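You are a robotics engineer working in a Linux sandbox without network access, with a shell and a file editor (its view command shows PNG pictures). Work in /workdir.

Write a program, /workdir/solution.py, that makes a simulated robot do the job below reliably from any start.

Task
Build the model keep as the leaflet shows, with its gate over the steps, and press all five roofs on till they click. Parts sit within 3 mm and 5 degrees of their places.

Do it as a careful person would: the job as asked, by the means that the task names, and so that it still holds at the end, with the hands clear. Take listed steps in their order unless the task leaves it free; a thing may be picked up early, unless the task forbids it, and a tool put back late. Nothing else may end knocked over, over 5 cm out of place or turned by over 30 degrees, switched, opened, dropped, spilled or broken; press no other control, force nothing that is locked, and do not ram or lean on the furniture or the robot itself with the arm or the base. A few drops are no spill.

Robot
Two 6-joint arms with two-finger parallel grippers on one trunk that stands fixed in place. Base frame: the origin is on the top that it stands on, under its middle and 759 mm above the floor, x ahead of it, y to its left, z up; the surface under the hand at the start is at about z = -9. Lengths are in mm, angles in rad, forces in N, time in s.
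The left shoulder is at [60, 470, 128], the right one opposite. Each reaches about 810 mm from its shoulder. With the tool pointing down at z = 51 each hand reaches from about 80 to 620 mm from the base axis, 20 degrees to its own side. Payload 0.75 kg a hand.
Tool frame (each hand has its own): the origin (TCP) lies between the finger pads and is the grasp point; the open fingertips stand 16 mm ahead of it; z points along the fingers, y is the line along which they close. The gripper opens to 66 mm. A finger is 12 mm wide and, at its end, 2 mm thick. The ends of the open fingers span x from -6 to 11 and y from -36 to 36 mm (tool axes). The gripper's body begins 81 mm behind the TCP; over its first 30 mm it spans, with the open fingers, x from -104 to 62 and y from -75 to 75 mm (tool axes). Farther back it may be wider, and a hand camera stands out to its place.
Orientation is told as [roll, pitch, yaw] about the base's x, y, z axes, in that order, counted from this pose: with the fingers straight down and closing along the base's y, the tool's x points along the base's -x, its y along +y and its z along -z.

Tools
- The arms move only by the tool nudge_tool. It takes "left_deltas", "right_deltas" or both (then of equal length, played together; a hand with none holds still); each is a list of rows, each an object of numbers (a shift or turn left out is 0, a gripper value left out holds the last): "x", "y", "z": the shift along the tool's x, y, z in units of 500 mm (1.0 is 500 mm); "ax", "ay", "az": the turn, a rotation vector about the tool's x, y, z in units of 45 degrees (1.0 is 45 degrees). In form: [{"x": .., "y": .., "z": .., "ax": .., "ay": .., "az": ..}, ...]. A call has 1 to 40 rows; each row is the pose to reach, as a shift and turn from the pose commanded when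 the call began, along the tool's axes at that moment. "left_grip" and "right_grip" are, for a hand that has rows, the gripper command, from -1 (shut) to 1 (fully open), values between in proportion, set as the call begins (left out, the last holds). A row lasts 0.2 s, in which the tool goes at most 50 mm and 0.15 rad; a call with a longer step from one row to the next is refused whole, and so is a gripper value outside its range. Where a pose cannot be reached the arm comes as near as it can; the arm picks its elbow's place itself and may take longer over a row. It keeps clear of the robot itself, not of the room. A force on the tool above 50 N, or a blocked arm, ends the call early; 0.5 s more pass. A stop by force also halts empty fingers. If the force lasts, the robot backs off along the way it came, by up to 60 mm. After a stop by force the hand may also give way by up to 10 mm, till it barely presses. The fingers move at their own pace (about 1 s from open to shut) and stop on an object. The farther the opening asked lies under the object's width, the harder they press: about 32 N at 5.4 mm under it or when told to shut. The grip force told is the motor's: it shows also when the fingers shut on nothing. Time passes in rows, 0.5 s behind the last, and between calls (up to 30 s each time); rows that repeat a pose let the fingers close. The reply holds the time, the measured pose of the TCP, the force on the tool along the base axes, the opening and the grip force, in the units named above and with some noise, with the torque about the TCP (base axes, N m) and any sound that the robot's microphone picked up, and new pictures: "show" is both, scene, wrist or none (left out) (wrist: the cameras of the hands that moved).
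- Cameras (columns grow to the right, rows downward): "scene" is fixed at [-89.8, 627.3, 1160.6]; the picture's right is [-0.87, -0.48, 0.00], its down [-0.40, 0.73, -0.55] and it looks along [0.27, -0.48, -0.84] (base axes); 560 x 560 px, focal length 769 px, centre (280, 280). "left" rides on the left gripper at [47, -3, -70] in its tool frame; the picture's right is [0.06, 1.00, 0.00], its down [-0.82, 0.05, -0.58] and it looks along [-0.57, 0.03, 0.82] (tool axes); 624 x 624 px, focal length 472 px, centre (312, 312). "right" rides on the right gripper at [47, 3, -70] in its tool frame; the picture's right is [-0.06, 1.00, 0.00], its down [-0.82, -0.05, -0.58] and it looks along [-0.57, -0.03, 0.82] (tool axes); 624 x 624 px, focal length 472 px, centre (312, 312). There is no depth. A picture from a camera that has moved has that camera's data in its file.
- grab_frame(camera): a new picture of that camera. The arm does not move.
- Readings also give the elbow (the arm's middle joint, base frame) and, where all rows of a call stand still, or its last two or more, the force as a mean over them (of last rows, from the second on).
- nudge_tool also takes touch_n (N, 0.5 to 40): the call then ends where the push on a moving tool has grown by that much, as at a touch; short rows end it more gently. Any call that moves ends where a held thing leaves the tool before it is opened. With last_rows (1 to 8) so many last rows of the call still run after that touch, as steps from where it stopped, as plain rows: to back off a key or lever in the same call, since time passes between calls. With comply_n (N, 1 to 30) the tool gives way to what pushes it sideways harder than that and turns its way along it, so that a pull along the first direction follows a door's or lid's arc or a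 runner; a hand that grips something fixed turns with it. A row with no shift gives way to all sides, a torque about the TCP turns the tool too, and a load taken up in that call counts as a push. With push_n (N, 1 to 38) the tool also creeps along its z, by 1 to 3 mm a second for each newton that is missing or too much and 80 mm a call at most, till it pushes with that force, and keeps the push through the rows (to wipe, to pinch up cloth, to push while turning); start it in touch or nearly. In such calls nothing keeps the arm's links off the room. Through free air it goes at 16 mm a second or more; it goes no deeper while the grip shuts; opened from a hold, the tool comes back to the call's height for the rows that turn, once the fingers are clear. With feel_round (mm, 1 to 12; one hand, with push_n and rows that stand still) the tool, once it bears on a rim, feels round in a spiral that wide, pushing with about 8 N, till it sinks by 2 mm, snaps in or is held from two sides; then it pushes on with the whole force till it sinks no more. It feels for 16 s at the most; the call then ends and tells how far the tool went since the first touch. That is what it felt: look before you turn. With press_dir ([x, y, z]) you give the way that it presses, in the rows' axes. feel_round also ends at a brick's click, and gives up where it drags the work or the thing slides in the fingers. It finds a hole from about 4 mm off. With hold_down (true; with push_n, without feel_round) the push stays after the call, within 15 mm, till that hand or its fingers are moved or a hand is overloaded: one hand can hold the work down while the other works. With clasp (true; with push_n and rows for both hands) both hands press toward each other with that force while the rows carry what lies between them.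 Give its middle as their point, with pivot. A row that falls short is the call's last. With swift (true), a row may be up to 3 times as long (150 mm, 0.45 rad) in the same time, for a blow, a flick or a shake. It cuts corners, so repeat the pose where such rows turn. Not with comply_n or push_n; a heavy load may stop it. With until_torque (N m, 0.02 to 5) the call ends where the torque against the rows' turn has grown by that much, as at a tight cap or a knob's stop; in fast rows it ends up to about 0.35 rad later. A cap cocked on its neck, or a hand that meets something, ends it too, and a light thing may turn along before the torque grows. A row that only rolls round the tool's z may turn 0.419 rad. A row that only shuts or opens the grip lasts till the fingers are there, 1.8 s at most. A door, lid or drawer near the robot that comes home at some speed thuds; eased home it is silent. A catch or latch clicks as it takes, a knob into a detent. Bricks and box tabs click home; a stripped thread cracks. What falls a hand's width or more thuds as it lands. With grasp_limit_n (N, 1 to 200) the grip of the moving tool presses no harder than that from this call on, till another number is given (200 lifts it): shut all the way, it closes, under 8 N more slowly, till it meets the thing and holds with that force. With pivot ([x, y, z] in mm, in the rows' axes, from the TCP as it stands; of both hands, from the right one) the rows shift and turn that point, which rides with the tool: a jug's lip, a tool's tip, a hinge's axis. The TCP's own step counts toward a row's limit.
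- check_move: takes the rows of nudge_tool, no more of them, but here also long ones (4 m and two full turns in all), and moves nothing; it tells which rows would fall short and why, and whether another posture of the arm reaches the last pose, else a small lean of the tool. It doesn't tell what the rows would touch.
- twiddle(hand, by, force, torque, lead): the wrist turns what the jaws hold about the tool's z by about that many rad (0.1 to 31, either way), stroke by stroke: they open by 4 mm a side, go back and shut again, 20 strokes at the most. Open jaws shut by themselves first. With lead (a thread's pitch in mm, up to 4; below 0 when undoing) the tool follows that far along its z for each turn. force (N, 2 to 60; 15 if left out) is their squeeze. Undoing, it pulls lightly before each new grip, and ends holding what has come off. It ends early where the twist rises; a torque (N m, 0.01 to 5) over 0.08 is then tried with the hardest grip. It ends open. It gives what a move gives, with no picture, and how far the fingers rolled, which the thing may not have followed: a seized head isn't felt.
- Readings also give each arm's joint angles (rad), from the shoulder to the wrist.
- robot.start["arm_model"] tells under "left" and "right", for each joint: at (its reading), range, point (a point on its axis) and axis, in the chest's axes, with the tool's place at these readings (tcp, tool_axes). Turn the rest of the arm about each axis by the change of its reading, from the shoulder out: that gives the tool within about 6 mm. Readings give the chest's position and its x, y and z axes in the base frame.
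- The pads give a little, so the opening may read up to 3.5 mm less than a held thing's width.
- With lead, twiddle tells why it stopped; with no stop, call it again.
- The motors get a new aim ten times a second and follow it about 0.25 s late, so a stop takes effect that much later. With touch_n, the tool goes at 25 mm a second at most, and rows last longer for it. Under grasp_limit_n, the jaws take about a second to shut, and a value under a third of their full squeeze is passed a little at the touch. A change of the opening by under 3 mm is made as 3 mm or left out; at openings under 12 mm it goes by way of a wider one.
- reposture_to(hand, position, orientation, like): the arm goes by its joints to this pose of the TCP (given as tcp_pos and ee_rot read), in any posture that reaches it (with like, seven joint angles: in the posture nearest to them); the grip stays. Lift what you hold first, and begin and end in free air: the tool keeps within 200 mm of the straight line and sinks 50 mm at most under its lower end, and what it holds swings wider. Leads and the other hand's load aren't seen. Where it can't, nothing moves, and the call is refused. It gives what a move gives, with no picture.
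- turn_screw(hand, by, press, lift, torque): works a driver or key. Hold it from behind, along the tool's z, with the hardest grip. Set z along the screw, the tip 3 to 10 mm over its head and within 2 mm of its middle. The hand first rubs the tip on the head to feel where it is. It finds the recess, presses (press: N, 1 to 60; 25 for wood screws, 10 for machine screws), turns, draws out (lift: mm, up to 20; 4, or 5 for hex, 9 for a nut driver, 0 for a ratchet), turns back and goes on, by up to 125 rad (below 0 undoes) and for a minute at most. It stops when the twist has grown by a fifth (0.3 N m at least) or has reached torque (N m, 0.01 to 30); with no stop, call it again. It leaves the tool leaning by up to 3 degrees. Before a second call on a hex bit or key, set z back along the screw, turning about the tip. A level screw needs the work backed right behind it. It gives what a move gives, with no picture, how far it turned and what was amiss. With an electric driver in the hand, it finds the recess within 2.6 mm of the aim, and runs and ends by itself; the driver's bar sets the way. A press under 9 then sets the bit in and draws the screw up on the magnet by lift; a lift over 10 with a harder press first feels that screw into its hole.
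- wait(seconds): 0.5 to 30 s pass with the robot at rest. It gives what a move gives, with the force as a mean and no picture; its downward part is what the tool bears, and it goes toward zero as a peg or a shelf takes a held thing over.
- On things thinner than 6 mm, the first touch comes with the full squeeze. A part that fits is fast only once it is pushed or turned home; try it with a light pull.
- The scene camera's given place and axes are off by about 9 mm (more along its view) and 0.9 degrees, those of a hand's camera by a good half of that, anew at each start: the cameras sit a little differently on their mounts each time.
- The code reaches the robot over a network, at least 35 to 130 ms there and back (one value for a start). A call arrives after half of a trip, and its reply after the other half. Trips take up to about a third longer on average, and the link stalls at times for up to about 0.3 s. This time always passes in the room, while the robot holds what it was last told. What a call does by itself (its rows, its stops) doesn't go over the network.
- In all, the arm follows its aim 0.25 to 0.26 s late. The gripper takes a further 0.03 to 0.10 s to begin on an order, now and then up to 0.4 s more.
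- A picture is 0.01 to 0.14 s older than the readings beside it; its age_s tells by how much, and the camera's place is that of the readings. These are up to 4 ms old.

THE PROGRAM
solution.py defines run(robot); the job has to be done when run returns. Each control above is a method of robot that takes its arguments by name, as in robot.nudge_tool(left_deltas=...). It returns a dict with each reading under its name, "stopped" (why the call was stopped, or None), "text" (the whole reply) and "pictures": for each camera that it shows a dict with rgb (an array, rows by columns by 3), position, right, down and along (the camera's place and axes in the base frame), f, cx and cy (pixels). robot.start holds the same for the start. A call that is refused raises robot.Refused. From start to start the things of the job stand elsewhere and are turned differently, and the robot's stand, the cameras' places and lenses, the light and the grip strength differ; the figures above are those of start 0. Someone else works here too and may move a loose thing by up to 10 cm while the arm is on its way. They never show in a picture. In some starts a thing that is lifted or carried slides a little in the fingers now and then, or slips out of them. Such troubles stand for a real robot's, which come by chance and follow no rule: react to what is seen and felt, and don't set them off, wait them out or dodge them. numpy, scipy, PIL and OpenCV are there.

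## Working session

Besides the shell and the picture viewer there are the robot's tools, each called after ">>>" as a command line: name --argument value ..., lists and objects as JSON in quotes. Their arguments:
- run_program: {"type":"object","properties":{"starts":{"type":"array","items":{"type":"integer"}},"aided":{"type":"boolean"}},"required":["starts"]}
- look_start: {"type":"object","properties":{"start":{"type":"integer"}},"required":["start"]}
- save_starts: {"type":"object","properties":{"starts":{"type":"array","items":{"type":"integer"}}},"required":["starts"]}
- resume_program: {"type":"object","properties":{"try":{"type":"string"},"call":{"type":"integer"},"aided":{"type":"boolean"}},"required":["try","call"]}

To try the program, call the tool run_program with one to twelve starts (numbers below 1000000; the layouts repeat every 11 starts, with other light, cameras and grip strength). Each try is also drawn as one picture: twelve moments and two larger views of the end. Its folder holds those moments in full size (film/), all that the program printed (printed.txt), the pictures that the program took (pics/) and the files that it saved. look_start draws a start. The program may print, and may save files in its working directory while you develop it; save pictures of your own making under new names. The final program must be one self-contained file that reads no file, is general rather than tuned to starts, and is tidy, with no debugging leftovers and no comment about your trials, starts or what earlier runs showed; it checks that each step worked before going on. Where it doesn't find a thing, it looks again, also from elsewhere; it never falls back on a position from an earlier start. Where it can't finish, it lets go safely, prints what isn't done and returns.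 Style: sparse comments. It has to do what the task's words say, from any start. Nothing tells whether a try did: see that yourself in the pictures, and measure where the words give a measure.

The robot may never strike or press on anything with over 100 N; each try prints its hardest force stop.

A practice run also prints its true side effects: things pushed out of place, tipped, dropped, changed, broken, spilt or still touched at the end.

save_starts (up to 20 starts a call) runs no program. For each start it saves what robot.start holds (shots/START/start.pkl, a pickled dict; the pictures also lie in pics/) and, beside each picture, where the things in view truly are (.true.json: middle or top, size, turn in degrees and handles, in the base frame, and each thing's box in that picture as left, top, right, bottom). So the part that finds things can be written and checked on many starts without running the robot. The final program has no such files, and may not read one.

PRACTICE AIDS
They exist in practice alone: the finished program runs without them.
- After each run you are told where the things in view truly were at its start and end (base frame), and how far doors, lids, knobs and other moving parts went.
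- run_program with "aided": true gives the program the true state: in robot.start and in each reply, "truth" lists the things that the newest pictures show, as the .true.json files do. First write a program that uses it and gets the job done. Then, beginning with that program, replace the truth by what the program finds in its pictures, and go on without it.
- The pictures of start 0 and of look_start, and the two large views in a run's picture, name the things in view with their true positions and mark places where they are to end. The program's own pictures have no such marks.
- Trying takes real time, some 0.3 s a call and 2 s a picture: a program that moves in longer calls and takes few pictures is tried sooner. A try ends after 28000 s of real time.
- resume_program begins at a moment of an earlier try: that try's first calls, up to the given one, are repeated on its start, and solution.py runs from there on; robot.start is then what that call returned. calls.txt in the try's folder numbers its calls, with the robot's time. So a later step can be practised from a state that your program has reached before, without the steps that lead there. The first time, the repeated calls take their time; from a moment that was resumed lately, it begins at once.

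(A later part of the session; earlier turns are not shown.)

```bash
cd /workdir && cat src/d_vision.py
```

```text
# ---------------------------------------------------------------- vision

PEAKS = 4
EDGE_NOISE = 1.4  # px; neighbouring samples of one edge err together


class View:
    """One picture, with the camera and the hands' solids as they stood."""

    def __init__(self, picture, wrist, mount, blinds, cast=0.0):
        self.picture, self.rgb, self.cast = picture, picture['rgb'], cast
        self.image = cv2.GaussianBlur(self.rgb.astype(np.float32), (0, 0), 0.7)
        self.focal = picture['f']
        self.centre = np.array([picture['cx'], picture['cy']]) - 0.5
        self.wrist, self.blinds = wrist, blinds
        self.camera = Body('camera', None, mount, wrist)

    def project(self, points):
        c = self.camera.inside(points)
        return c[..., :2] / np.maximum(c[..., 2:], 1.0) * self.focal + self.centre

    def sample(self, pixels, image=None):
        pixels = pixels.astype(np.float32)
        return cv2.remap(self.image if image is None else image, pixels[..., 0], pixels[..., 1],
                         cv2.INTER_LINEAR, borderMode=cv2.BORDER_REPLICATE)

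    def colours(self, points):
        return self.sample(self.project(points)[None])[0]

    def hue(self, colours):
        """How much redder and how much bluer the colours are than the courtyard's grey."""
        return np.log((colours[..., ::2] + 6) / (colours[..., 1:2] + 6)) - self.cast

    def within(self, pixels, border=5):
        return ((pixels > border) & (pixels < 2 * self.centre - border)).all(-1)

    def sees(self, points, others, owner=None):
        eye = self.camera.at
        seen = self.within(self.project(points)) & (self.camera.inside(points)[:, 2] > 25)
        for other in ([] if owner in self.blinds else self.blinds) + list(others):
            if not seen.any():
                break
            margin = 1.0 if other in self.blinds else -0.12
            seen[seen] = ~other.shape.blocks(other.inside(eye), other.inside(points[seen]), margin)
        return seen

    def opening(self, blind=()):
        """A picture that is 1 where neither the hands nor these bodies are in the way."""
        mask = np.ones(self.rgb.shape[:2], np.float32)
        for body in self.blinds + list(blind):
            for hull in map(body.outside, body.shape.hulls):
                if self.camera.inside(hull)[:, 2].min() > 5:
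                    cv2.fillConvexPoly(mask, cv2.convexHull(self.project(hull).astype(np.int32)), 0)
        return cv2.erode(mask, np.ones((9, 9)), borderValue=0)

    def marks(self, body, others):
        """The body's visible edge samples, in its own units."""
        marks = body.shape.marks_from(body.inside(self.camera.at))
        others = list(others) + ([] if body in others or body in self.blinds else [body])
        return marks[self.sees(body.outside(marks[:, :3]), others, body)]


class Trace:
    """A body's edge samples in a view, and the picture's edges found beside each."""

    def __init__(self, view, body, others):
        self.view, self.body = view, body
        marks = view.marks(body, others)
        R, eye = body.pose[:3, :3], view.camera.at
        points = body.outside(marks[:, :3])
        clear = np.linalg.norm(np.cross(marks[:, 3:6] @ R.T, unit(points - eye)), axis=1) > 0.15
        self.marks, self.points = marks[clear], points[clear]
        self.pixels = view.project(self.points)
        self.tangent = unit(view.project(self.points + 0.05 * self.marks[:, 3:6] @ R.T) - self.pixels)
        self.normal = self.tangent[:, ::-1] * [1, -1]
        self.pull = np.stack([((view.project(self.points + 0.01 * axis) - self.pixels) * self.normal).sum(1) * 100
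                              for axis in np.eye(3)], 1)  # px along the normal per mm
        facing = (unit(self.pull) * (self.marks[:, 6:9] @ R.T)).sum(1)
        self.polarity = np.sign(facing) * (np.abs(facing) > 0.15)

    def jacobian(self, free):
        columns = []
        for node, sigma in free.items():
            sign = (node in self.body.chain()) - (node in self.view.camera.chain())
            R = node.pose[:3, :3]
            columns.append(np.c_[np.cross(self.points - node.at, self.pull) @ R, self.pull @ R] * sigma * sign)
        return np.hstack(columns)

    def probe(self, reach):
        """Offsets (px) and strengths (0 to 1) of the best edges within reach of each sample."""
        steps = np.arange(-reach - 3, reach + 4.0)
        line = self.pixels[:, None] + steps[:, None] * self.normal[:, None]
        strips = np.array([self.view.sample(line + k * self.tangent[:, None]) for k in (-3, -1.5, 0, 1.5, 3)])
        profile = strips.mean(0)
        slopes = (strips[:, :, 3:-1] - strips[:, :, 1:-3]) / 2
        slope = slopes.mean(0)
        size = np.sqrt((slope ** 2).mean(2))
        steady = size ** 2 / ((slopes ** 2).mean((0, 3)) + 1e-6)
        wrong = self.polarity[:, None] * slope[..., 1:].mean(2) < -0.3 * size
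        grey = profile.mean(2)
        groove = (self.marks[:, 9] == GROOVE)[:, None]
        size = np.where(groove, (grey[:, 4:] + grey[:, :-4]) / 2 - grey[:, 2:-2], size)
        before, here, after = size[:, :-2], size[:, 1:-1], size[:, 2:]
        floor = 0.8 + 0.012 * grey[:, 3:-3]
        strength = here ** 2 / (here ** 2 + floor ** 2) * (0.75 + 0.25 * here / (np.abs(here) + 10))
        strength *= np.where(groove, 1, np.clip(1.6 * steady - 0.4, 0, 1) * np.where(wrong, 0.25, 1))[:, 1:-1]
        strength *= (here > before) & (here >= after) & (here > 0)
        offset = steps[3:-3] + 0.5 * (before - after) / np.minimum(before - 2 * here + after, -1e-6)
        best = np.argsort(-strength, axis=1)[:, :PEAKS + reach // 6]
        self.strength = np.take_along_axis(strength, best, 1)
        self.offset = np.clip(np.take_along_axis(offset, best, 1), -reach - 1, reach + 1)

    def support(self):
        slack = 0.9 + 0.12 * np.linalg.norm(self.pull, axis=1, keepdims=True)
        return (np.minimum(1, 2 * self.strength) * (np.abs(self.offset) < slack)).max(1)


def align(J, offset, strength, prior, starts, widths):
    """The change of the free poses (in sigmas) that lays most samples on edges, and its information."""
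    x = starts
    for width in widths:
        miss = offset - (x @ J.T)[..., None]
        vote = strength / (1 + (miss / width) ** 2) ** 2
        pick = vote.argmax(2)[..., None]
        vote = np.take_along_axis(vote, pick, 2)[..., 0]
        miss = np.take_along_axis(miss, pick, 2)[..., 0]
        weight = vote / max(EDGE_NOISE, width) ** 2
        information = (J.T * weight[:, None]) @ J + np.eye(len(prior))
        x = x + np.linalg.solve(information, ((weight * miss) @ J + prior - x)[..., None])[..., 0]
    best = np.argmax(0.35 * vote.sum(1) - 0.5 * ((x - prior) ** 2).sum(1))
    return x[best], information[best]


class Fit:
    """Moves the free frames, each within its spread, till the bodies' edges lie on the pictures'."""

    def __init__(self, views, bodies, free, others=(), tries=24):
        self.views, self.free = views, free
        origin = {node: node.local for node in free}
        total = np.zeros(6 * len(free))
        self.information = np.eye(len(total))
        self.others = others = [b for b in dict.fromkeys(list(others) + list(bodies)) if b.name != 'finger']
        random = np.random.default_rng(0)
        for stage in range(4):
            self.traces = [Trace(view, body, others) for view in views for body in bodies
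                           if body.name != 'finger' or body in view.blinds]
            self.traces = [t for t in self.traces if len(t.points)]
            if not self.traces:
                break
            J = np.vstack([t.jacobian(free) for t in self.traces])
            doubt = np.percentile(np.linalg.norm(J, axis=1), 80)
            reach = int(np.clip(3 * doubt, 4, (40, 8, 4, 4)[stage]))
            for t in self.traces:
                t.probe(reach)
            if stage == 3:
                break
            offset = np.vstack([t.offset for t in self.traces])
            strength = np.vstack([t.strength for t in self.traces])
            starts, widths = np.zeros((1, len(total))), [2, 1.5, 1.2, 1.2]
            if stage < 2:
                some = slice(None, None, 1 + len(J) // 700)
                draws = random.normal(size=(25 * tries, len(total))) * min(1.1, reach / (2.5 * doubt + 1e-9))
                draws *= random.uniform(0.3, 1.2, (len(draws), 1))
                miss = (offset[some] - (draws @ J[some].T)[..., None]).astype(np.float32) / (1.5 + reach / 8)
                score = (strength[some] / (1 + miss ** 2)).max(2).sum(1)
                starts = np.vstack([starts, draws[np.argsort(-score)[:tries]]])
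                widths = np.geomspace(2 + reach / 4, 1.5, 10)
            change, self.information = align(J, offset, strength, -total, starts, widths)
            total += change
            for k, (node, sigma) in enumerate(free.items()):
                node.local = node.local @ twist(change[6 * k:6 * k + 6] * sigma)
        self.origin, self.result = origin, {node: node.local for node in free}

    def undo(self):
        for node, local in self.origin.items():
            node.local = local

    def redo(self):
        for node, local in self.result.items():
            node.local = local

    def count(self, *bodies):
        return sum(len(t.points) for t in self.traces if t.body in bodies)

    def match(self, *bodies):
        """The share of the bodies' visible edge samples that lie on an edge of the picture."""
        found = sum(t.support().sum() for t in self.traces if t.body in bodies)
        return found / max(self.count(*bodies), 12)

    def likeness(self, body):
        """The match of the body's edges, lessened where its colours are wrong."""
        agree = []
        for view in self.views:
            spots = body.shape.spots_from(body.inside(view.camera.at))
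            spots = spots[view.sees(body.outside(spots[:, :3]), self.others)]
            if len(spots):
                colours = view.colours(body.outside(spots[:, :3]))
                tint, burnt = view.hue(colours)[:, 0], colours[:, 0] > 244
                agree += list((tint > spots[:, 3] - 0.2 * burnt) & (tint < spots[:, 4]))
        return float(self.match(body)) * min(1, 1.1 * (int(sum(agree)) + 1) / (len(agree) + 1))

    def covariance(self, node):
        k = 6 * list(self.free).index(node)
        return np.linalg.inv(self.information)[k:k + 6, k:k + 6] * np.outer(self.free[node], self.free[node])


def roughness(views, deck, yaw):
    """How much the deck's brightness changes along that heading: most across the planks."""
    steps = np.arange(-38, 38, 1.3)
    points = np.array([(x, y, DECK_HEIGHT) for x in steps for y in steps if max(abs(x), abs(y)) > 24])
    here, there = deck.outside(points), deck.outside(points + turn_z(yaw)[:3, 0] * 1.5)
    changes = [np.ptp(view.sample(view.project(np.array([here, there]))), axis=0)[view.sees(here, [deck])]
               for view in views]
    return np.vstack(changes).sum()


class Plan:
    """A view laid flat on level planes, in which the level edges of a model are sought."""

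    CELL, BINS = 1.25, 24

    def __init__(self, view, centre, radius, blind=()):
        self.view = view
        self.half = int(radius / self.CELL)
        steps = np.arange(-self.half, self.half + 1) * self.CELL
        self.grid = np.stack(np.meshgrid(centre[0] + steps, centre[1] + steps, 0.0, indexing='ij'), -1)[:, :, 0]
        self.open = view.opening(blind)
        self.levels, self.maps = {}, {}

    def level(self, z):
        if z not in self.levels:
            pixels = self.view.project(self.grid + UP * z)
            zoom = np.linalg.norm(pixels[self.half, self.half] - pixels[self.half + 1, self.half + 1])
            flat = self.view.sample(pixels, cv2.GaussianBlur(self.view.image, (0, 0), np.clip(zoom / 4, 0.3, 2)))
            flat = np.log(flat + 25)
            gx, gy = cv2.Sobel(flat, -1, 0, 1) / 8, cv2.Sobel(flat, -1, 1, 0) / 8
            self.levels[z] = ((gx * gx).mean(2), (gx * gy).mean(2), (gy * gy).mean(2),
                              gx[..., 1:].mean(2), gy[..., 1:].mean(2), self.view.sample(pixels, self.open) > 0.5)
        return self.levels[z]

    def response(self, z, direction, signed):
        key = z, direction if signed else direction % (self.BINS // 2), signed
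        if key not in self.maps:
            xx, xy, yy, gx, gy, seen = self.level(z)
            c, s = (float(f(direction * 2 * np.pi / self.BINS)) for f in (np.cos, np.sin))
            power = np.maximum(c * c * xx + 2 * c * s * xy + s * s * yy, 0)
            size = np.sqrt(power)
            value = size / (size + 0.025) * (power / (xx + yy + 1e-9)) ** 3
            if signed:
                value *= c * gx + s * gy > -0.3 * size
            value = 0.5 * (value + cv2.dilate(value, np.ones((3, 3))))
            self.maps[key] = (32 * np.where(seen, value, 0.3)).astype(np.uint8)
        return self.maps[key]


def search(views, body, riders, radius, yaws, count=4, blind=()):
    """The likeliest poses of a body, with what rides on it, slid and turned on its support."""
    start, bodies = body.pose, [body] + list(riders)
    size = max(np.hypot(*(b.corners - body.at)[:, :2].T).max() for b in bodies)
    plans = [Plan(view, body.at, radius + size + 4, blind) for view in views]
    half = int(radius / Plan.CELL)
    scores = np.zeros((len(yaws), 2 * half + 1, 2 * half + 1), np.float32)
    poses = [shift(*body.at) @ turn_z(yaw) @ shift(*-body.at) @ start for yaw in yaws]
    for score, pose in zip(scores, poses):
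        body.put(pose, body.parent)
        used, total = 0, np.zeros(score.shape, np.uint16)
        for plan, part in itertools.product(plans, bodies):
            marks, R = part.shape.marks_from(part.inside(plan.view.camera.at)), part.pose[:3, :3]
            marks = marks[(np.abs(marks[:, 3:6] @ R[2]) < 0.3) & (marks[:, 9] == STEP)]
            marks = marks[::1 + len(marks) * len(bodies) // int(60 + 4 * size)]
            for other in bodies:
                eye = other.inside(plan.view.camera.at)
                marks = marks[~other.shape.blocks(eye, other.inside(part.outside(marks[:, :3])), -0.12)]
            points, normal = part.outside(marks[:, :3]), np.cross(marks[:, 3:6] @ R.T, UP)
            facing = (normal * (marks[:, 6:9] @ R.T)).sum(1)
            angle = np.arctan2(normal[:, 1], normal[:, 0]) + np.pi * (facing < 0)
            bins = np.round(angle / (2 * np.pi) * Plan.BINS).astype(int) % Plan.BINS
            cells = np.round((points - body.at)[:, :2] / Plan.CELL).astype(int) + plan.half - half
            for (i, j), z, direction, sign in zip(cells, np.round(points[:, 2] / 1.5) * 1.5, bins, facing):
                total += plan.response(z, direction, abs(sign) > 0.5)[i:i + 2 * half + 1, j:j + 2 * half + 1]
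            used += len(cells)
        score[:] = total / (32 * max(used, 1))
    body.put(start, body.parent)
    best, found = scores.max(0), []
    for _ in range(count):
        i, j = np.unravel_index(best.argmax(), best.shape)
        found.append((best[i, j], shift((i - half) * Plan.CELL, (j - half) * Plan.CELL) @ poses[scores[:, i, j].argmax()]))
        cv2.circle(best, (int(j), int(i)), 6, 0, -1)
    return found




class Relief:
    """For each cell of the space over a spot: how well the views agree on a surface there, and on its tint."""

    CELL = 1.25

    def __init__(self, views, centre, radius, height):
        self.corner = centre - [radius, radius, 0]
        self.grid = np.stack(np.mgrid[:2 * radius:self.CELL, :2 * radius:self.CELL, :1], -1)[:, :, 0] + self.corner
        self.views = views
        levels = np.stack([self.level(z) for z in np.arange(0, height, self.CELL)], 2)
        levels[[0, -1]] = levels[:, [0, -1]] = levels[:, :, [0, -1]] = 0
        self.agreement, self.tints = levels[..., 0], levels[..., 1:]
        tops = self.grid + self.agreement.argmax(2)[..., None] * self.CELL * UP
        self.tops = tops[cv2.erode(self.agreement.max(2), np.ones((5, 5))) > 0.3]

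    @cached_property
    def layers(self):
        layers = []
        for view in self.views:
            red, blue = np.moveaxis(view.hue(view.image), 2, 0)
            tints = [(red > low) & (red < high) & (blue > least) for (low, high), least in zip(TINTS, (0, -0.17, -9))]
            image = np.dstack([np.log(view.image[..., 1] + 20)] + tints)
            layers.append((view, image, view.opening()))
        return layers

    def level(self, z):
        total = squares = count = tints = 0
        for view, image, mask in self.layers:
            pixels = view.project(self.grid + UP * z)
            flat, seen = view.sample(pixels, image), view.sample(pixels, mask)
            detail = flat[..., 0] - cv2.GaussianBlur(flat[..., 0], (0, 0), 1.6)
            detail *= seen / np.sqrt(cv2.GaussianBlur(detail ** 2, (0, 0), 1.6) + 0.012 ** 2)
            total, squares, count = total + detail, squares + detail ** 2, count + seen
            tints = tints + flat[..., 1:] * seen[..., None]
        agreement = cv2.GaussianBlur((total ** 2 - squares) / np.maximum(count * (count - 1), 9), (0, 0), 1.6)
        return np.dstack([agreement, tints / np.maximum(count, 3)[..., None]])

    def cells(self, points):
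        cells = ((points - self.corner.astype(np.float32)) / self.CELL + 0.5).astype(np.int32)
        return np.ravel_multi_index(np.moveaxis(cells, -1, 0), self.agreement.shape, mode='clip')

    def erase(self, bodies):
        for body in bodies:
            low, high = (np.unravel_index(self.cells(point), self.agreement.shape)
                         for point in (body.corners.min(0) - 4, body.corners.max(0) + 4))
            box = tuple(slice(a, b + 1) for a, b in zip(low, high))
            inside = body.shape.gaps(body.inside(np.stack(np.mgrid[box], -1) * self.CELL + self.corner)) < 2.5
            self.agreement[box][inside] = self.tints[box][inside] = 0

    def guesses(self, shape, scale):
        """Poses, turned any way, at which the shape's upper side lies on surfaces of its colours."""
        random = np.random.default_rng(0)
        points, normals, tint = shape.skin
        middle = points.mean(0) * scale
        points, normals = (points * scale - middle).astype(np.float32), normals.astype(np.float32)
        plain = 0 in tint
        merit = (self.agreement[..., None] + np.float32([1, 0.6 if plain else 0.35, 0.2])) * self.tints - 0.45
        merit[:, :, :7] = -0.3
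        seeds = np.argwhere(merit[..., tint.min()] > 0.2)
        if not len(seeds):
            return []

        def score(R, at, some):
            R = R.as_matrix().astype(np.float32)
            where = points[:some] @ R.transpose(0, 2, 1) + at[:, None].astype(np.float32)
            facing = np.clip(R[:, 2] @ normals[:some].T - 0.2, 0, 1)
            sunk = np.maximum(self.corner[2] - where[..., 2].min(1), 0)
            return (merit.reshape(-1, 3)[self.cells(where), tint[:some]] * facing).mean(1) - 0.02 * sunk

        def select(R, at, best, count):
            """The best ones, with few from any one spot and attitude."""
            order = np.argsort(-best)[:10 * count]
            keys = np.c_[at[:, :2] // 30, R.as_matrix()[:, 2, 2].round()][order]
            taken = {}
            crowd = [next(taken.setdefault(key.tobytes(), itertools.count())) for key in keys + 0.0]
            order = order[np.argsort(np.arange(len(order)) + 12 * np.array(crowd))[:count]]
            return R[order], at[order], best[order]

        R = Rotation.random(60000, random)
        anchor = np.argmax(R.as_matrix()[:, 2] @ normals[:60].T + random.random((len(R), 60)), 1)
        at = random.choice(seeds, len(R)) * self.CELL + self.corner - R.apply(points[anchor])
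        for kept, some, first, last, rounds in ((3000, 120, 5, 3, 20), (600, 300, 4, 1.5, 50), (120, 600, 3, 0.5, 60)):
            R, at, best = select(R, at, score(R, at, some), kept)
            for step in np.geomspace(first, last, rounds):
                change = random.normal(size=(kept, 6)) * step * (random.random((kept, 6)) < 0.5)
                new_R, new_at = R * Rotation.from_rotvec(change[:, :3] / 25), at + R.apply(change[:, 3:])
                new = score(new_R, new_at, some)
                better = new > best
                R[better], at[better], best[better] = new_R[better], new_at[better], new[better]
        poses = []
        for k in np.argsort(-best):
            pose = twist(np.r_[R[k].as_rotvec(), at[k]])
            for flip in (np.eye(4), turn_x(np.pi)):
                flipped = pose @ flip @ shift(*-middle)
                if all(np.linalg.norm((flipped - other)[:3, 2:] * [25, 1]) > 9 for other in poses):
                    poses.append(flipped)
        return poses
```

```bash
cd /workdir && cat src/e_arm.py src/f_cal.py
```

```text
# ---------------------------------------------------------------- arms

UPPER_ARM, ELBOW_BEND = np.hypot(300, 59.55), np.arctan2(59.55, 300)
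FOREARM, HAND = 300.0, 199.7
LOWEST = np.array([-3.0, -1.7, 0.40, -2.0, 0.25, -2.95])
HIGHEST = np.array([3.0, 1.17, 3.0, 2.0, 2.14, 2.95])
FULL_OPENING = 66.0
DOWN = np.diag([-1.0, 1, -1, 1])
LENS = np.array([47.0, 0, -70])
PAD = np.array([3.3, 0, 14.0])
FINGERS, PALM, SLEEVE = {k: finger_shape(k) for k in (1, -1)}, palm_shape(), forearm_shape()


def heading(yaw, lean=0.0):
    """The hand pointing down, its fingers leant toward the way that its camera looks."""
    return turn_z(yaw) @ turn_y(-lean) @ DOWN


class Hand:
    """An arm, driven by true tool poses: its joint errors, sag and friction are allowed for."""

    def __init__(self, robot, side):
        self.robot, self.side = robot, side
        self.sign = 1 if side == 'left' else -1
        self.shoulder = np.add(robot.start['arm_model'][side]['point'][1], robot.start['chest position'])
        self.errors = np.zeros(8)  # six joint offsets, and the give of shoulder and elbow
        self.stand = np.eye(4)  # how the whole arm is off its given place
        self.trim = np.zeros((2, 6))  # by how much each joint has lately fallen short, going forward and back
        self.pinch = Body('pinch')
        self.load = self.other = None
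        self.casts = []
        self.read(robot.start)
        picture = robot.start['pictures'][side]
        camera = shift(*picture['position'])
        camera[:3, :3] = np.array([picture['right'], picture['down'], picture['along']]).T
        self.mount = self.given_mount = twist(untwist(inv(self.forward(self.q)) @ camera))
        self.aim, self.astray, self.snapped = None, True, False

    @property
    def held(self):
        return self.load and self.load.part

    def forward(self, q):
        return (shift(*self.shoulder) @ turn_z(q[0]) @ turn_y(q[1] + ELBOW_BEND) @ shift(z=UPPER_ARM)
                @ turn_y(q[2] - ELBOW_BEND) @ shift(z=FOREARM) @ turn_z(q[3]) @ turn_y(q[4]) @ turn_z(q[5])
                @ shift(z=HAND))

    def inverse(self, T):
        w = T[:3, 3] - T[:3, 2] * HAND - self.shoulder
        bend = np.arccos(np.clip((w @ w - UPPER_ARM ** 2 - FOREARM ** 2) / (2 * UPPER_ARM * FOREARM), -1, 1))
        rise = (np.arctan2(np.hypot(w[0], w[1]), w[2])
                - np.arctan2(FOREARM * np.sin(bend), UPPER_ARM + FOREARM * np.cos(bend)))
        waist = np.arctan2(w[1], w[0])
        M = (turn_z(waist) @ turn_y(rise + bend)).T @ T
        return np.array([waist, rise - ELBOW_BEND, bend + ELBOW_BEND, np.arctan2(M[1, 2], M[0, 2]),
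                         np.arccos(np.clip(M[2, 2], -1, 1)), np.arctan2(M[2, 1], -M[2, 0])])

    def jacobian(self, q):
        """Turn and shift of the tool, along the room's axes, for each joint."""
        T = self.forward(q)
        local = np.array([untwist(inv(T) @ self.forward(q + 1e-5 * e)) / 1e-5 for e in np.eye(6)]).T
        return np.vstack([T[:3, :3] @ local[:3], T[:3, :3] @ local[3:]])

    def slack(self, q):
        return self.errors[:6] + [0, self.errors[6] * np.sin(q[1] + ELBOW_BEND), self.errors[7] * np.sin(q[1] + q[2]), 0, 0, 0]

    def true_pose(self, q):
        return self.stand @ self.forward(q + self.slack(q))

    def joints(self, pose):
        q = self.inverse(inv(self.stand) @ pose)
        return q - self.slack(q)

    def room(self, pose):
        """How far (rad) the nearest joint is from its end; below 0 the pose is out of reach."""
        q = self.joints(pose)
        return min((q - LOWEST).min(), (HIGHEST - q).min())

    @staticmethod
    def sag(q):
        upper, fore = np.sin(q[1] + ELBOW_BEND), np.sin(q[1] + q[2])
        hand = fore * np.cos(q[4]) + np.cos(q[1] + q[2]) * np.sin(q[4]) * np.cos(q[3])
        return np.array([0, 19 * upper + 10 * fore + 4 * hand, 9.5 * fore + 2 * hand, -9 * np.sin(q[3]), 5 * hand, 0]) / 1e3

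    @staticmethod
    def friction(q):
        return np.array([5, 8 + 5 * np.sin(q[1] + ELBOW_BEND), 7.5, 2.5, 2.5, 5.3]) / 1e3

    def read(self, reply):
        self.reply = reply
        self.opening, self.force = reply[f'{self.side}_gripper_width'], reply[f'{self.side}_wrist_force']
        q = np.array(reply[f'{self.side}_joint angles'])[[0, 1, 3, 4, 5, 6]]
        q[[0, 3, 5]] *= -self.sign
        J = self.jacobian(q)[3:]
        gap = reply[f'{self.side}_tcp_pos'] - self.forward(q)[:3, 3]
        self.q = q + J.T @ np.linalg.solve(J @ J.T + np.eye(3) * 560 ** 2, gap)  # undoes some of the rounding
        self.pose = self.true_pose(self.q)
        self.wrist = self.pinch.parent = Body('wrist', None, self.pose)

    def call(self, control, **arguments):
        try:
            self.read(control(**arguments))
        except self.robot.Refused as refusal:
            raise Trouble(f'a move was refused ({refusal})') from refusal
        self.snapped |= any(sound in self.reply['text'].partition('heard:')[2] for sound in ('snap', 'click'))
        if self.reply['stopped'] or 'out of reach' in self.reply['text']:
            self.aim, self.astray = self.forward(self.q), True
            raise Trouble(self.reply['stopped'] or 'a pose was out of reach')

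    def as_read(self, pose):
        """What the arm will read at this pose, going by how the last picture placed it."""
        return self.pose @ inv(self.wrist.pose) @ pose

    def solids(self, pose=None, opening=None):
        wrist = self.wrist if pose is None else Body('wrist', None, pose)
        fingers = [Body('finger', shape, shift(y=k * (opening or self.opening) / 2), wrist) for k, shape in FINGERS.items()]
        q = self.inverse(wrist.pose)
        forearm = inv(turn_y(q[4]) @ turn_z(q[5]) @ shift(z=HAND))
        return fingers + [Body('palm', PALM, None, wrist), Body('forearm', SLEEVE, forearm, wrist)]

    def cloud(self, opening):
        return np.vstack([shape.cloud + [0, k * opening / 2, 0] for k, shape in FINGERS.items()] + [PALM.cloud])

    def look(self):
        picture = self.robot.grab_frame(camera=self.side)['pictures'][self.side]
        self.wrist.local = self.pose
        return View(picture, self.wrist, self.mount, self.solids()[:2] + self.other.solids(), np.median(self.casts or [0], axis=0))

    def reset(self, pose):
        """Goes to a pose given outright, so that what the motors aim at is known."""
        q = self.joints(pose)
        aim = self.forward(q - self.sag(q))
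        angles = Rotation.from_matrix(aim[:3, :3] @ DOWN[:3, :3]).as_euler('xyz')
        q[[0, 3, 5]] *= -self.sign
        self.call(self.robot.reposture_to, hand=self.side, position=aim[:3, 3].tolist(), orientation=angles.tolist(),
                  like=np.insert(q, 2, 0).tolist())
        self.aim, self.astray, self.trim = aim, False, np.zeros((2, 6))

    def send(self, aims, opening=None):
        """Has the motors aim at these joint angles one after the other."""
        poses = [self.aim]
        for pose in [self.forward(q) for q in aims] or [self.aim]:
            last = poses[-1]
            step = untwist(inv(last) @ pose)
            count = int(max(np.linalg.norm(step[:3]) / 0.14, np.linalg.norm(step[3:]) / 45)) + 1
            poses += [last @ twist(step * (k + 1) / count) for k in range(count)]
        options = {} if opening is None else {f'{self.side}_grip': float(np.clip(2 * opening / FULL_OPENING - 1, -1, 1))}
        for first in range(1, len(poses), 40):
            batch = poses[first:first + 40]
            steps = [untwist(inv(self.aim) @ pose) / np.repeat([np.pi / 4, 500], 3) for pose in batch]
            rows = [dict(zip(('ax', 'ay', 'az', 'x', 'y', 'z'), step.tolist())) for step in steps]
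            self.call(self.robot.nudge_tool, **{f'{self.side}_deltas': rows}, **options)
            self.aim = batch[-1]

    def way(self, start, end, stride):
        """Poses from start to end: straight for a lift or a short step, else as the joints go."""
        step = untwist(inv(start) @ end)
        first, last = self.inverse(start), self.inverse(end)
        count = int(max(np.abs(last - first).max() / 0.09, np.linalg.norm(step[3:]) / stride)) + 1
        at = np.arange(1, count + 1) / count
        at -= 0.35 * np.sin(2 * np.pi * at) / (2 * np.pi)
        if np.linalg.norm(step[:3]) < 0.2 and np.hypot(*(end - start)[:2, 3]) < 60:
            return [start @ twist(step * t) for t in at]
        return [self.forward(first + t * (last - first)) for t in at]

    @staticmethod
    def urge(change):
        """How firmly (0 to 1) each joint is to be driven forward, and back."""
        return np.maximum(np.tanh(np.array([change, -change]) / 0.002), 0)

    def move(self, *stations, stride=28.0, opening=None):
        aims, pose, before = [], self.pose, self.q
        for station in stations:
            aims += aims[-1:]
            for pose in self.way(pose, station, stride):
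                if self.room(pose) < min(0, self.room(self.pose)) - 0.04:
                    raise Trouble('the way is out of reach')
                q = self.joints(pose)
                lead = self.trim + np.outer([1, -1], self.friction(q))
                aims.append(q - self.sag(q) + (lead * self.urge(q - before)).sum(0))
                before = q
        self.send(aims, opening)

    def step(self, pose):
        """A short move that learns how the joints fall short; returns by how much the hand has missed."""
        q = self.joints(pose)
        urge = self.urge(q - self.q)
        self.move(pose, stride=6)
        self.trim = np.clip(self.trim + 0.5 * urge * (q - self.q), -0.014, 0.014)
        return np.linalg.norm((self.pose - pose)[:3, 3] * [1, 1, 0.55])

    def settle(self, pose):
        for within in (1.0, 1.1, 1.2, 1.4, 1.6, 1.8):
            if self.step(pose) < within:
                break

    def grip(self, opening):
        self.send([], opening)


# ---------------------------------------------------------------- calibration

# Where each hand looks at the base from: heading, lean, roll (degrees) and distance.
VIEWPOINTS = [(55, -15, 0, 300), (0, -15, 0, 250), (-40, 0, -12, 230), (10, 20, 0, 220), (60, 30, 0, 260),
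              (60, -20, 0, 190), (100, 10, -10, 220), (150, -10, 10, 230), (60, 0, 15, 200)]


def gaze(point, yaw, lean, distance, low=0.3):
    """The tool pose whose camera has the point at that distance, clear of the fingers."""
    T = heading(yaw, lean)
    off_axis = 35 * DEG - low
    T[:3, 3] = point - T[:3, :3] @ (LENS + distance * np.array([-np.sin(off_axis), 0, np.cos(off_axis)]))
    return T


def rest_pose(hand):
    return shift(290, 410 * hand.sign, 215) @ heading(-0.4 * hand.sign)


def within_reach(hand, pose):
    for _ in range(60):
        if hand.room(pose) > 0.1:
            break
        pose = shift(*6 * unit([260, 300 * hand.sign, 215] - pose[:3, 3])) @ pose
    return pose


def measure_mount(hand, views):
    """The camera's pose on the hand and its covariance, from the fingers in the pictures."""
    mount = Body('mount', None, hand.given_mount)
    views = [View(view.picture, mount, np.eye(4), [Body('finger', f.shape, f.local) for f in view.blinds[:2]])
             for view in views]
    fingers = [finger for view in views for finger in view.blinds]
    best = (-1,)
    for dx, dy in itertools.product((0, 7, -7), repeat=2):
        mount.local = hand.given_mount @ shift(dx, dy)
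        fit = Fit(views, fingers, {mount: spread(0.5, 0.5, 4, 4)})
        if fit.match(*fingers) > best[0]:
            best = fit.match(*fingers), mount.local, fit.covariance(mount)
        if best[0] > 0.9:
            break
    return best[1:]


def sight_base(view, base, radius, turn_by):
    """The base's pose and its covariance as one picture shows it, or None."""
    start, best = base.local, (0.6,)
    for _, pose in search([view], base, [], radius, np.arange(-turn_by, turn_by + 1, 2) * DEG, 2):
        base.local = pose
        fit = Fit([view], [base], {base: spread(2, 1.5, 3, 7)})
        if fit.match(base) > best[0] and fit.count(base) > 150:
            best = fit.match(base), base.local, fit.covariance(base)
        if best[0] > 0.75:
            break
    base.local = start
    return best[1:] or None


def adjust(hands, base, sightings, mounts):
    """Finds the arms' errors, the camera mounts, the kit's scale and the base's pose; returns each sighting's miss.

    A sighting is (hand, joint angles, the base's pose in the camera in kit units, its covariance).
    """
    arm_doubt = np.r_[0.03, 0.02, 0.02, 0.06, 0.04, 0.06, 0.004, 0.004, spread(0.3, 0, 1.5, 1.5), spread(0.5, 0.5, 5, 5)]

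    def whiten(covariance, floor):
        return np.linalg.cholesky(np.linalg.inv(covariance + np.diag(floor ** 2))).T

    weights = [whiten(sighting[3], spread(0.06, 0.04, 0.25, 0.25)) for sighting in sightings]

    def misses(x):
        base.local, base.scale = shift(*x[:3]) @ turn_z(x[3] / 100), x[4] / 100
        for hand, values in zip(hands, x[5:].reshape(2, -1) * arm_doubt):
            hand.errors, hand.mount = values[:8], hand.given_mount @ twist(values[14:])
            hand.stand = shift(*hand.shoulder) @ twist(values[8:14]) @ shift(*-hand.shoulder)
        rows = [weight @ untwist(inv(base.pose) @ hand.true_pose(q) @ hand.mount @ shift(*seen[:3, 3] * (base.scale - 1)) @ seen)
                for (hand, q, seen, _), weight in zip(sightings, weights)]
        rows += [whiten(covariance, spread(0.1, 0.1, 0.2, 0.3)) @ untwist(inv(mount) @ hand.mount)
                 for hand, (mount, covariance) in mounts.items()]
        return np.concatenate(rows + [x[5:], [(x[4] - 104) / 5]])

    guess = np.r_[base.at, yaw_of(base.pose) * 100, base.scale * 100, np.zeros(2 * len(arm_doubt))]
    result = misses(least_squares(misses, guess, loss='soft_l1', f_scale=2, max_nfev=80, ftol=1e-6).x)
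    for hand in hands:
        hand.read(hand.reply)
    return np.linalg.norm(result[:6 * len(sightings)].reshape(-1, 6), axis=1)


def calibrate(hands, base):
    """Has both hands look at the base from all round; returns whether their sightings agree."""
    sightings, mounts, misses = [], {}, np.zeros(0)
    for hand in hands:
        views = []
        for yaw, lean, roll, distance in VIEWPOINTS:
            pose = (shift(*base.at) @ turn_z(-hand.sign * yaw * DEG) @ turn_x(-hand.sign * roll * DEG)
                    @ gaze(np.zeros(3), 0, lean * DEG, distance, 0.2))
            hand.move(within_reach(hand, pose), opening=25 if len(views) == 1 else FULL_OPENING)
            view = hand.look()
            views.append(view)
            if len(views) == 3:
                mounts[hand] = measure_mount(hand, views)
            seen = sightings and sight_base(view, base, 25, 6) or sight_base(view, base, 130, 50)
            if seen:
                base.local = shift(*seen[0][:3, 3]) @ turn_z(yaw_of(seen[0]))
                paving = base.outside(base.shape.spots[:, :3])
                hand.casts += list(view.hue(view.colours(paving))[view.sees(paving, [])] + view.cast)
                relative = inv(view.camera.pose) @ seen[0]
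                relative[:3, 3] /= base.scale
                sightings.append((hand, hand.q, relative, seen[1]))
                misses = adjust(hands, base, sightings, mounts)
        hand.move(rest_pose(hand))
    sightings = list(itertools.compress(sightings, misses < 12))
    adjust(hands, base, sightings, mounts)
    return all(sum(sighting[0] is hand for sighting in sightings) >= 6 for hand in hands)
```

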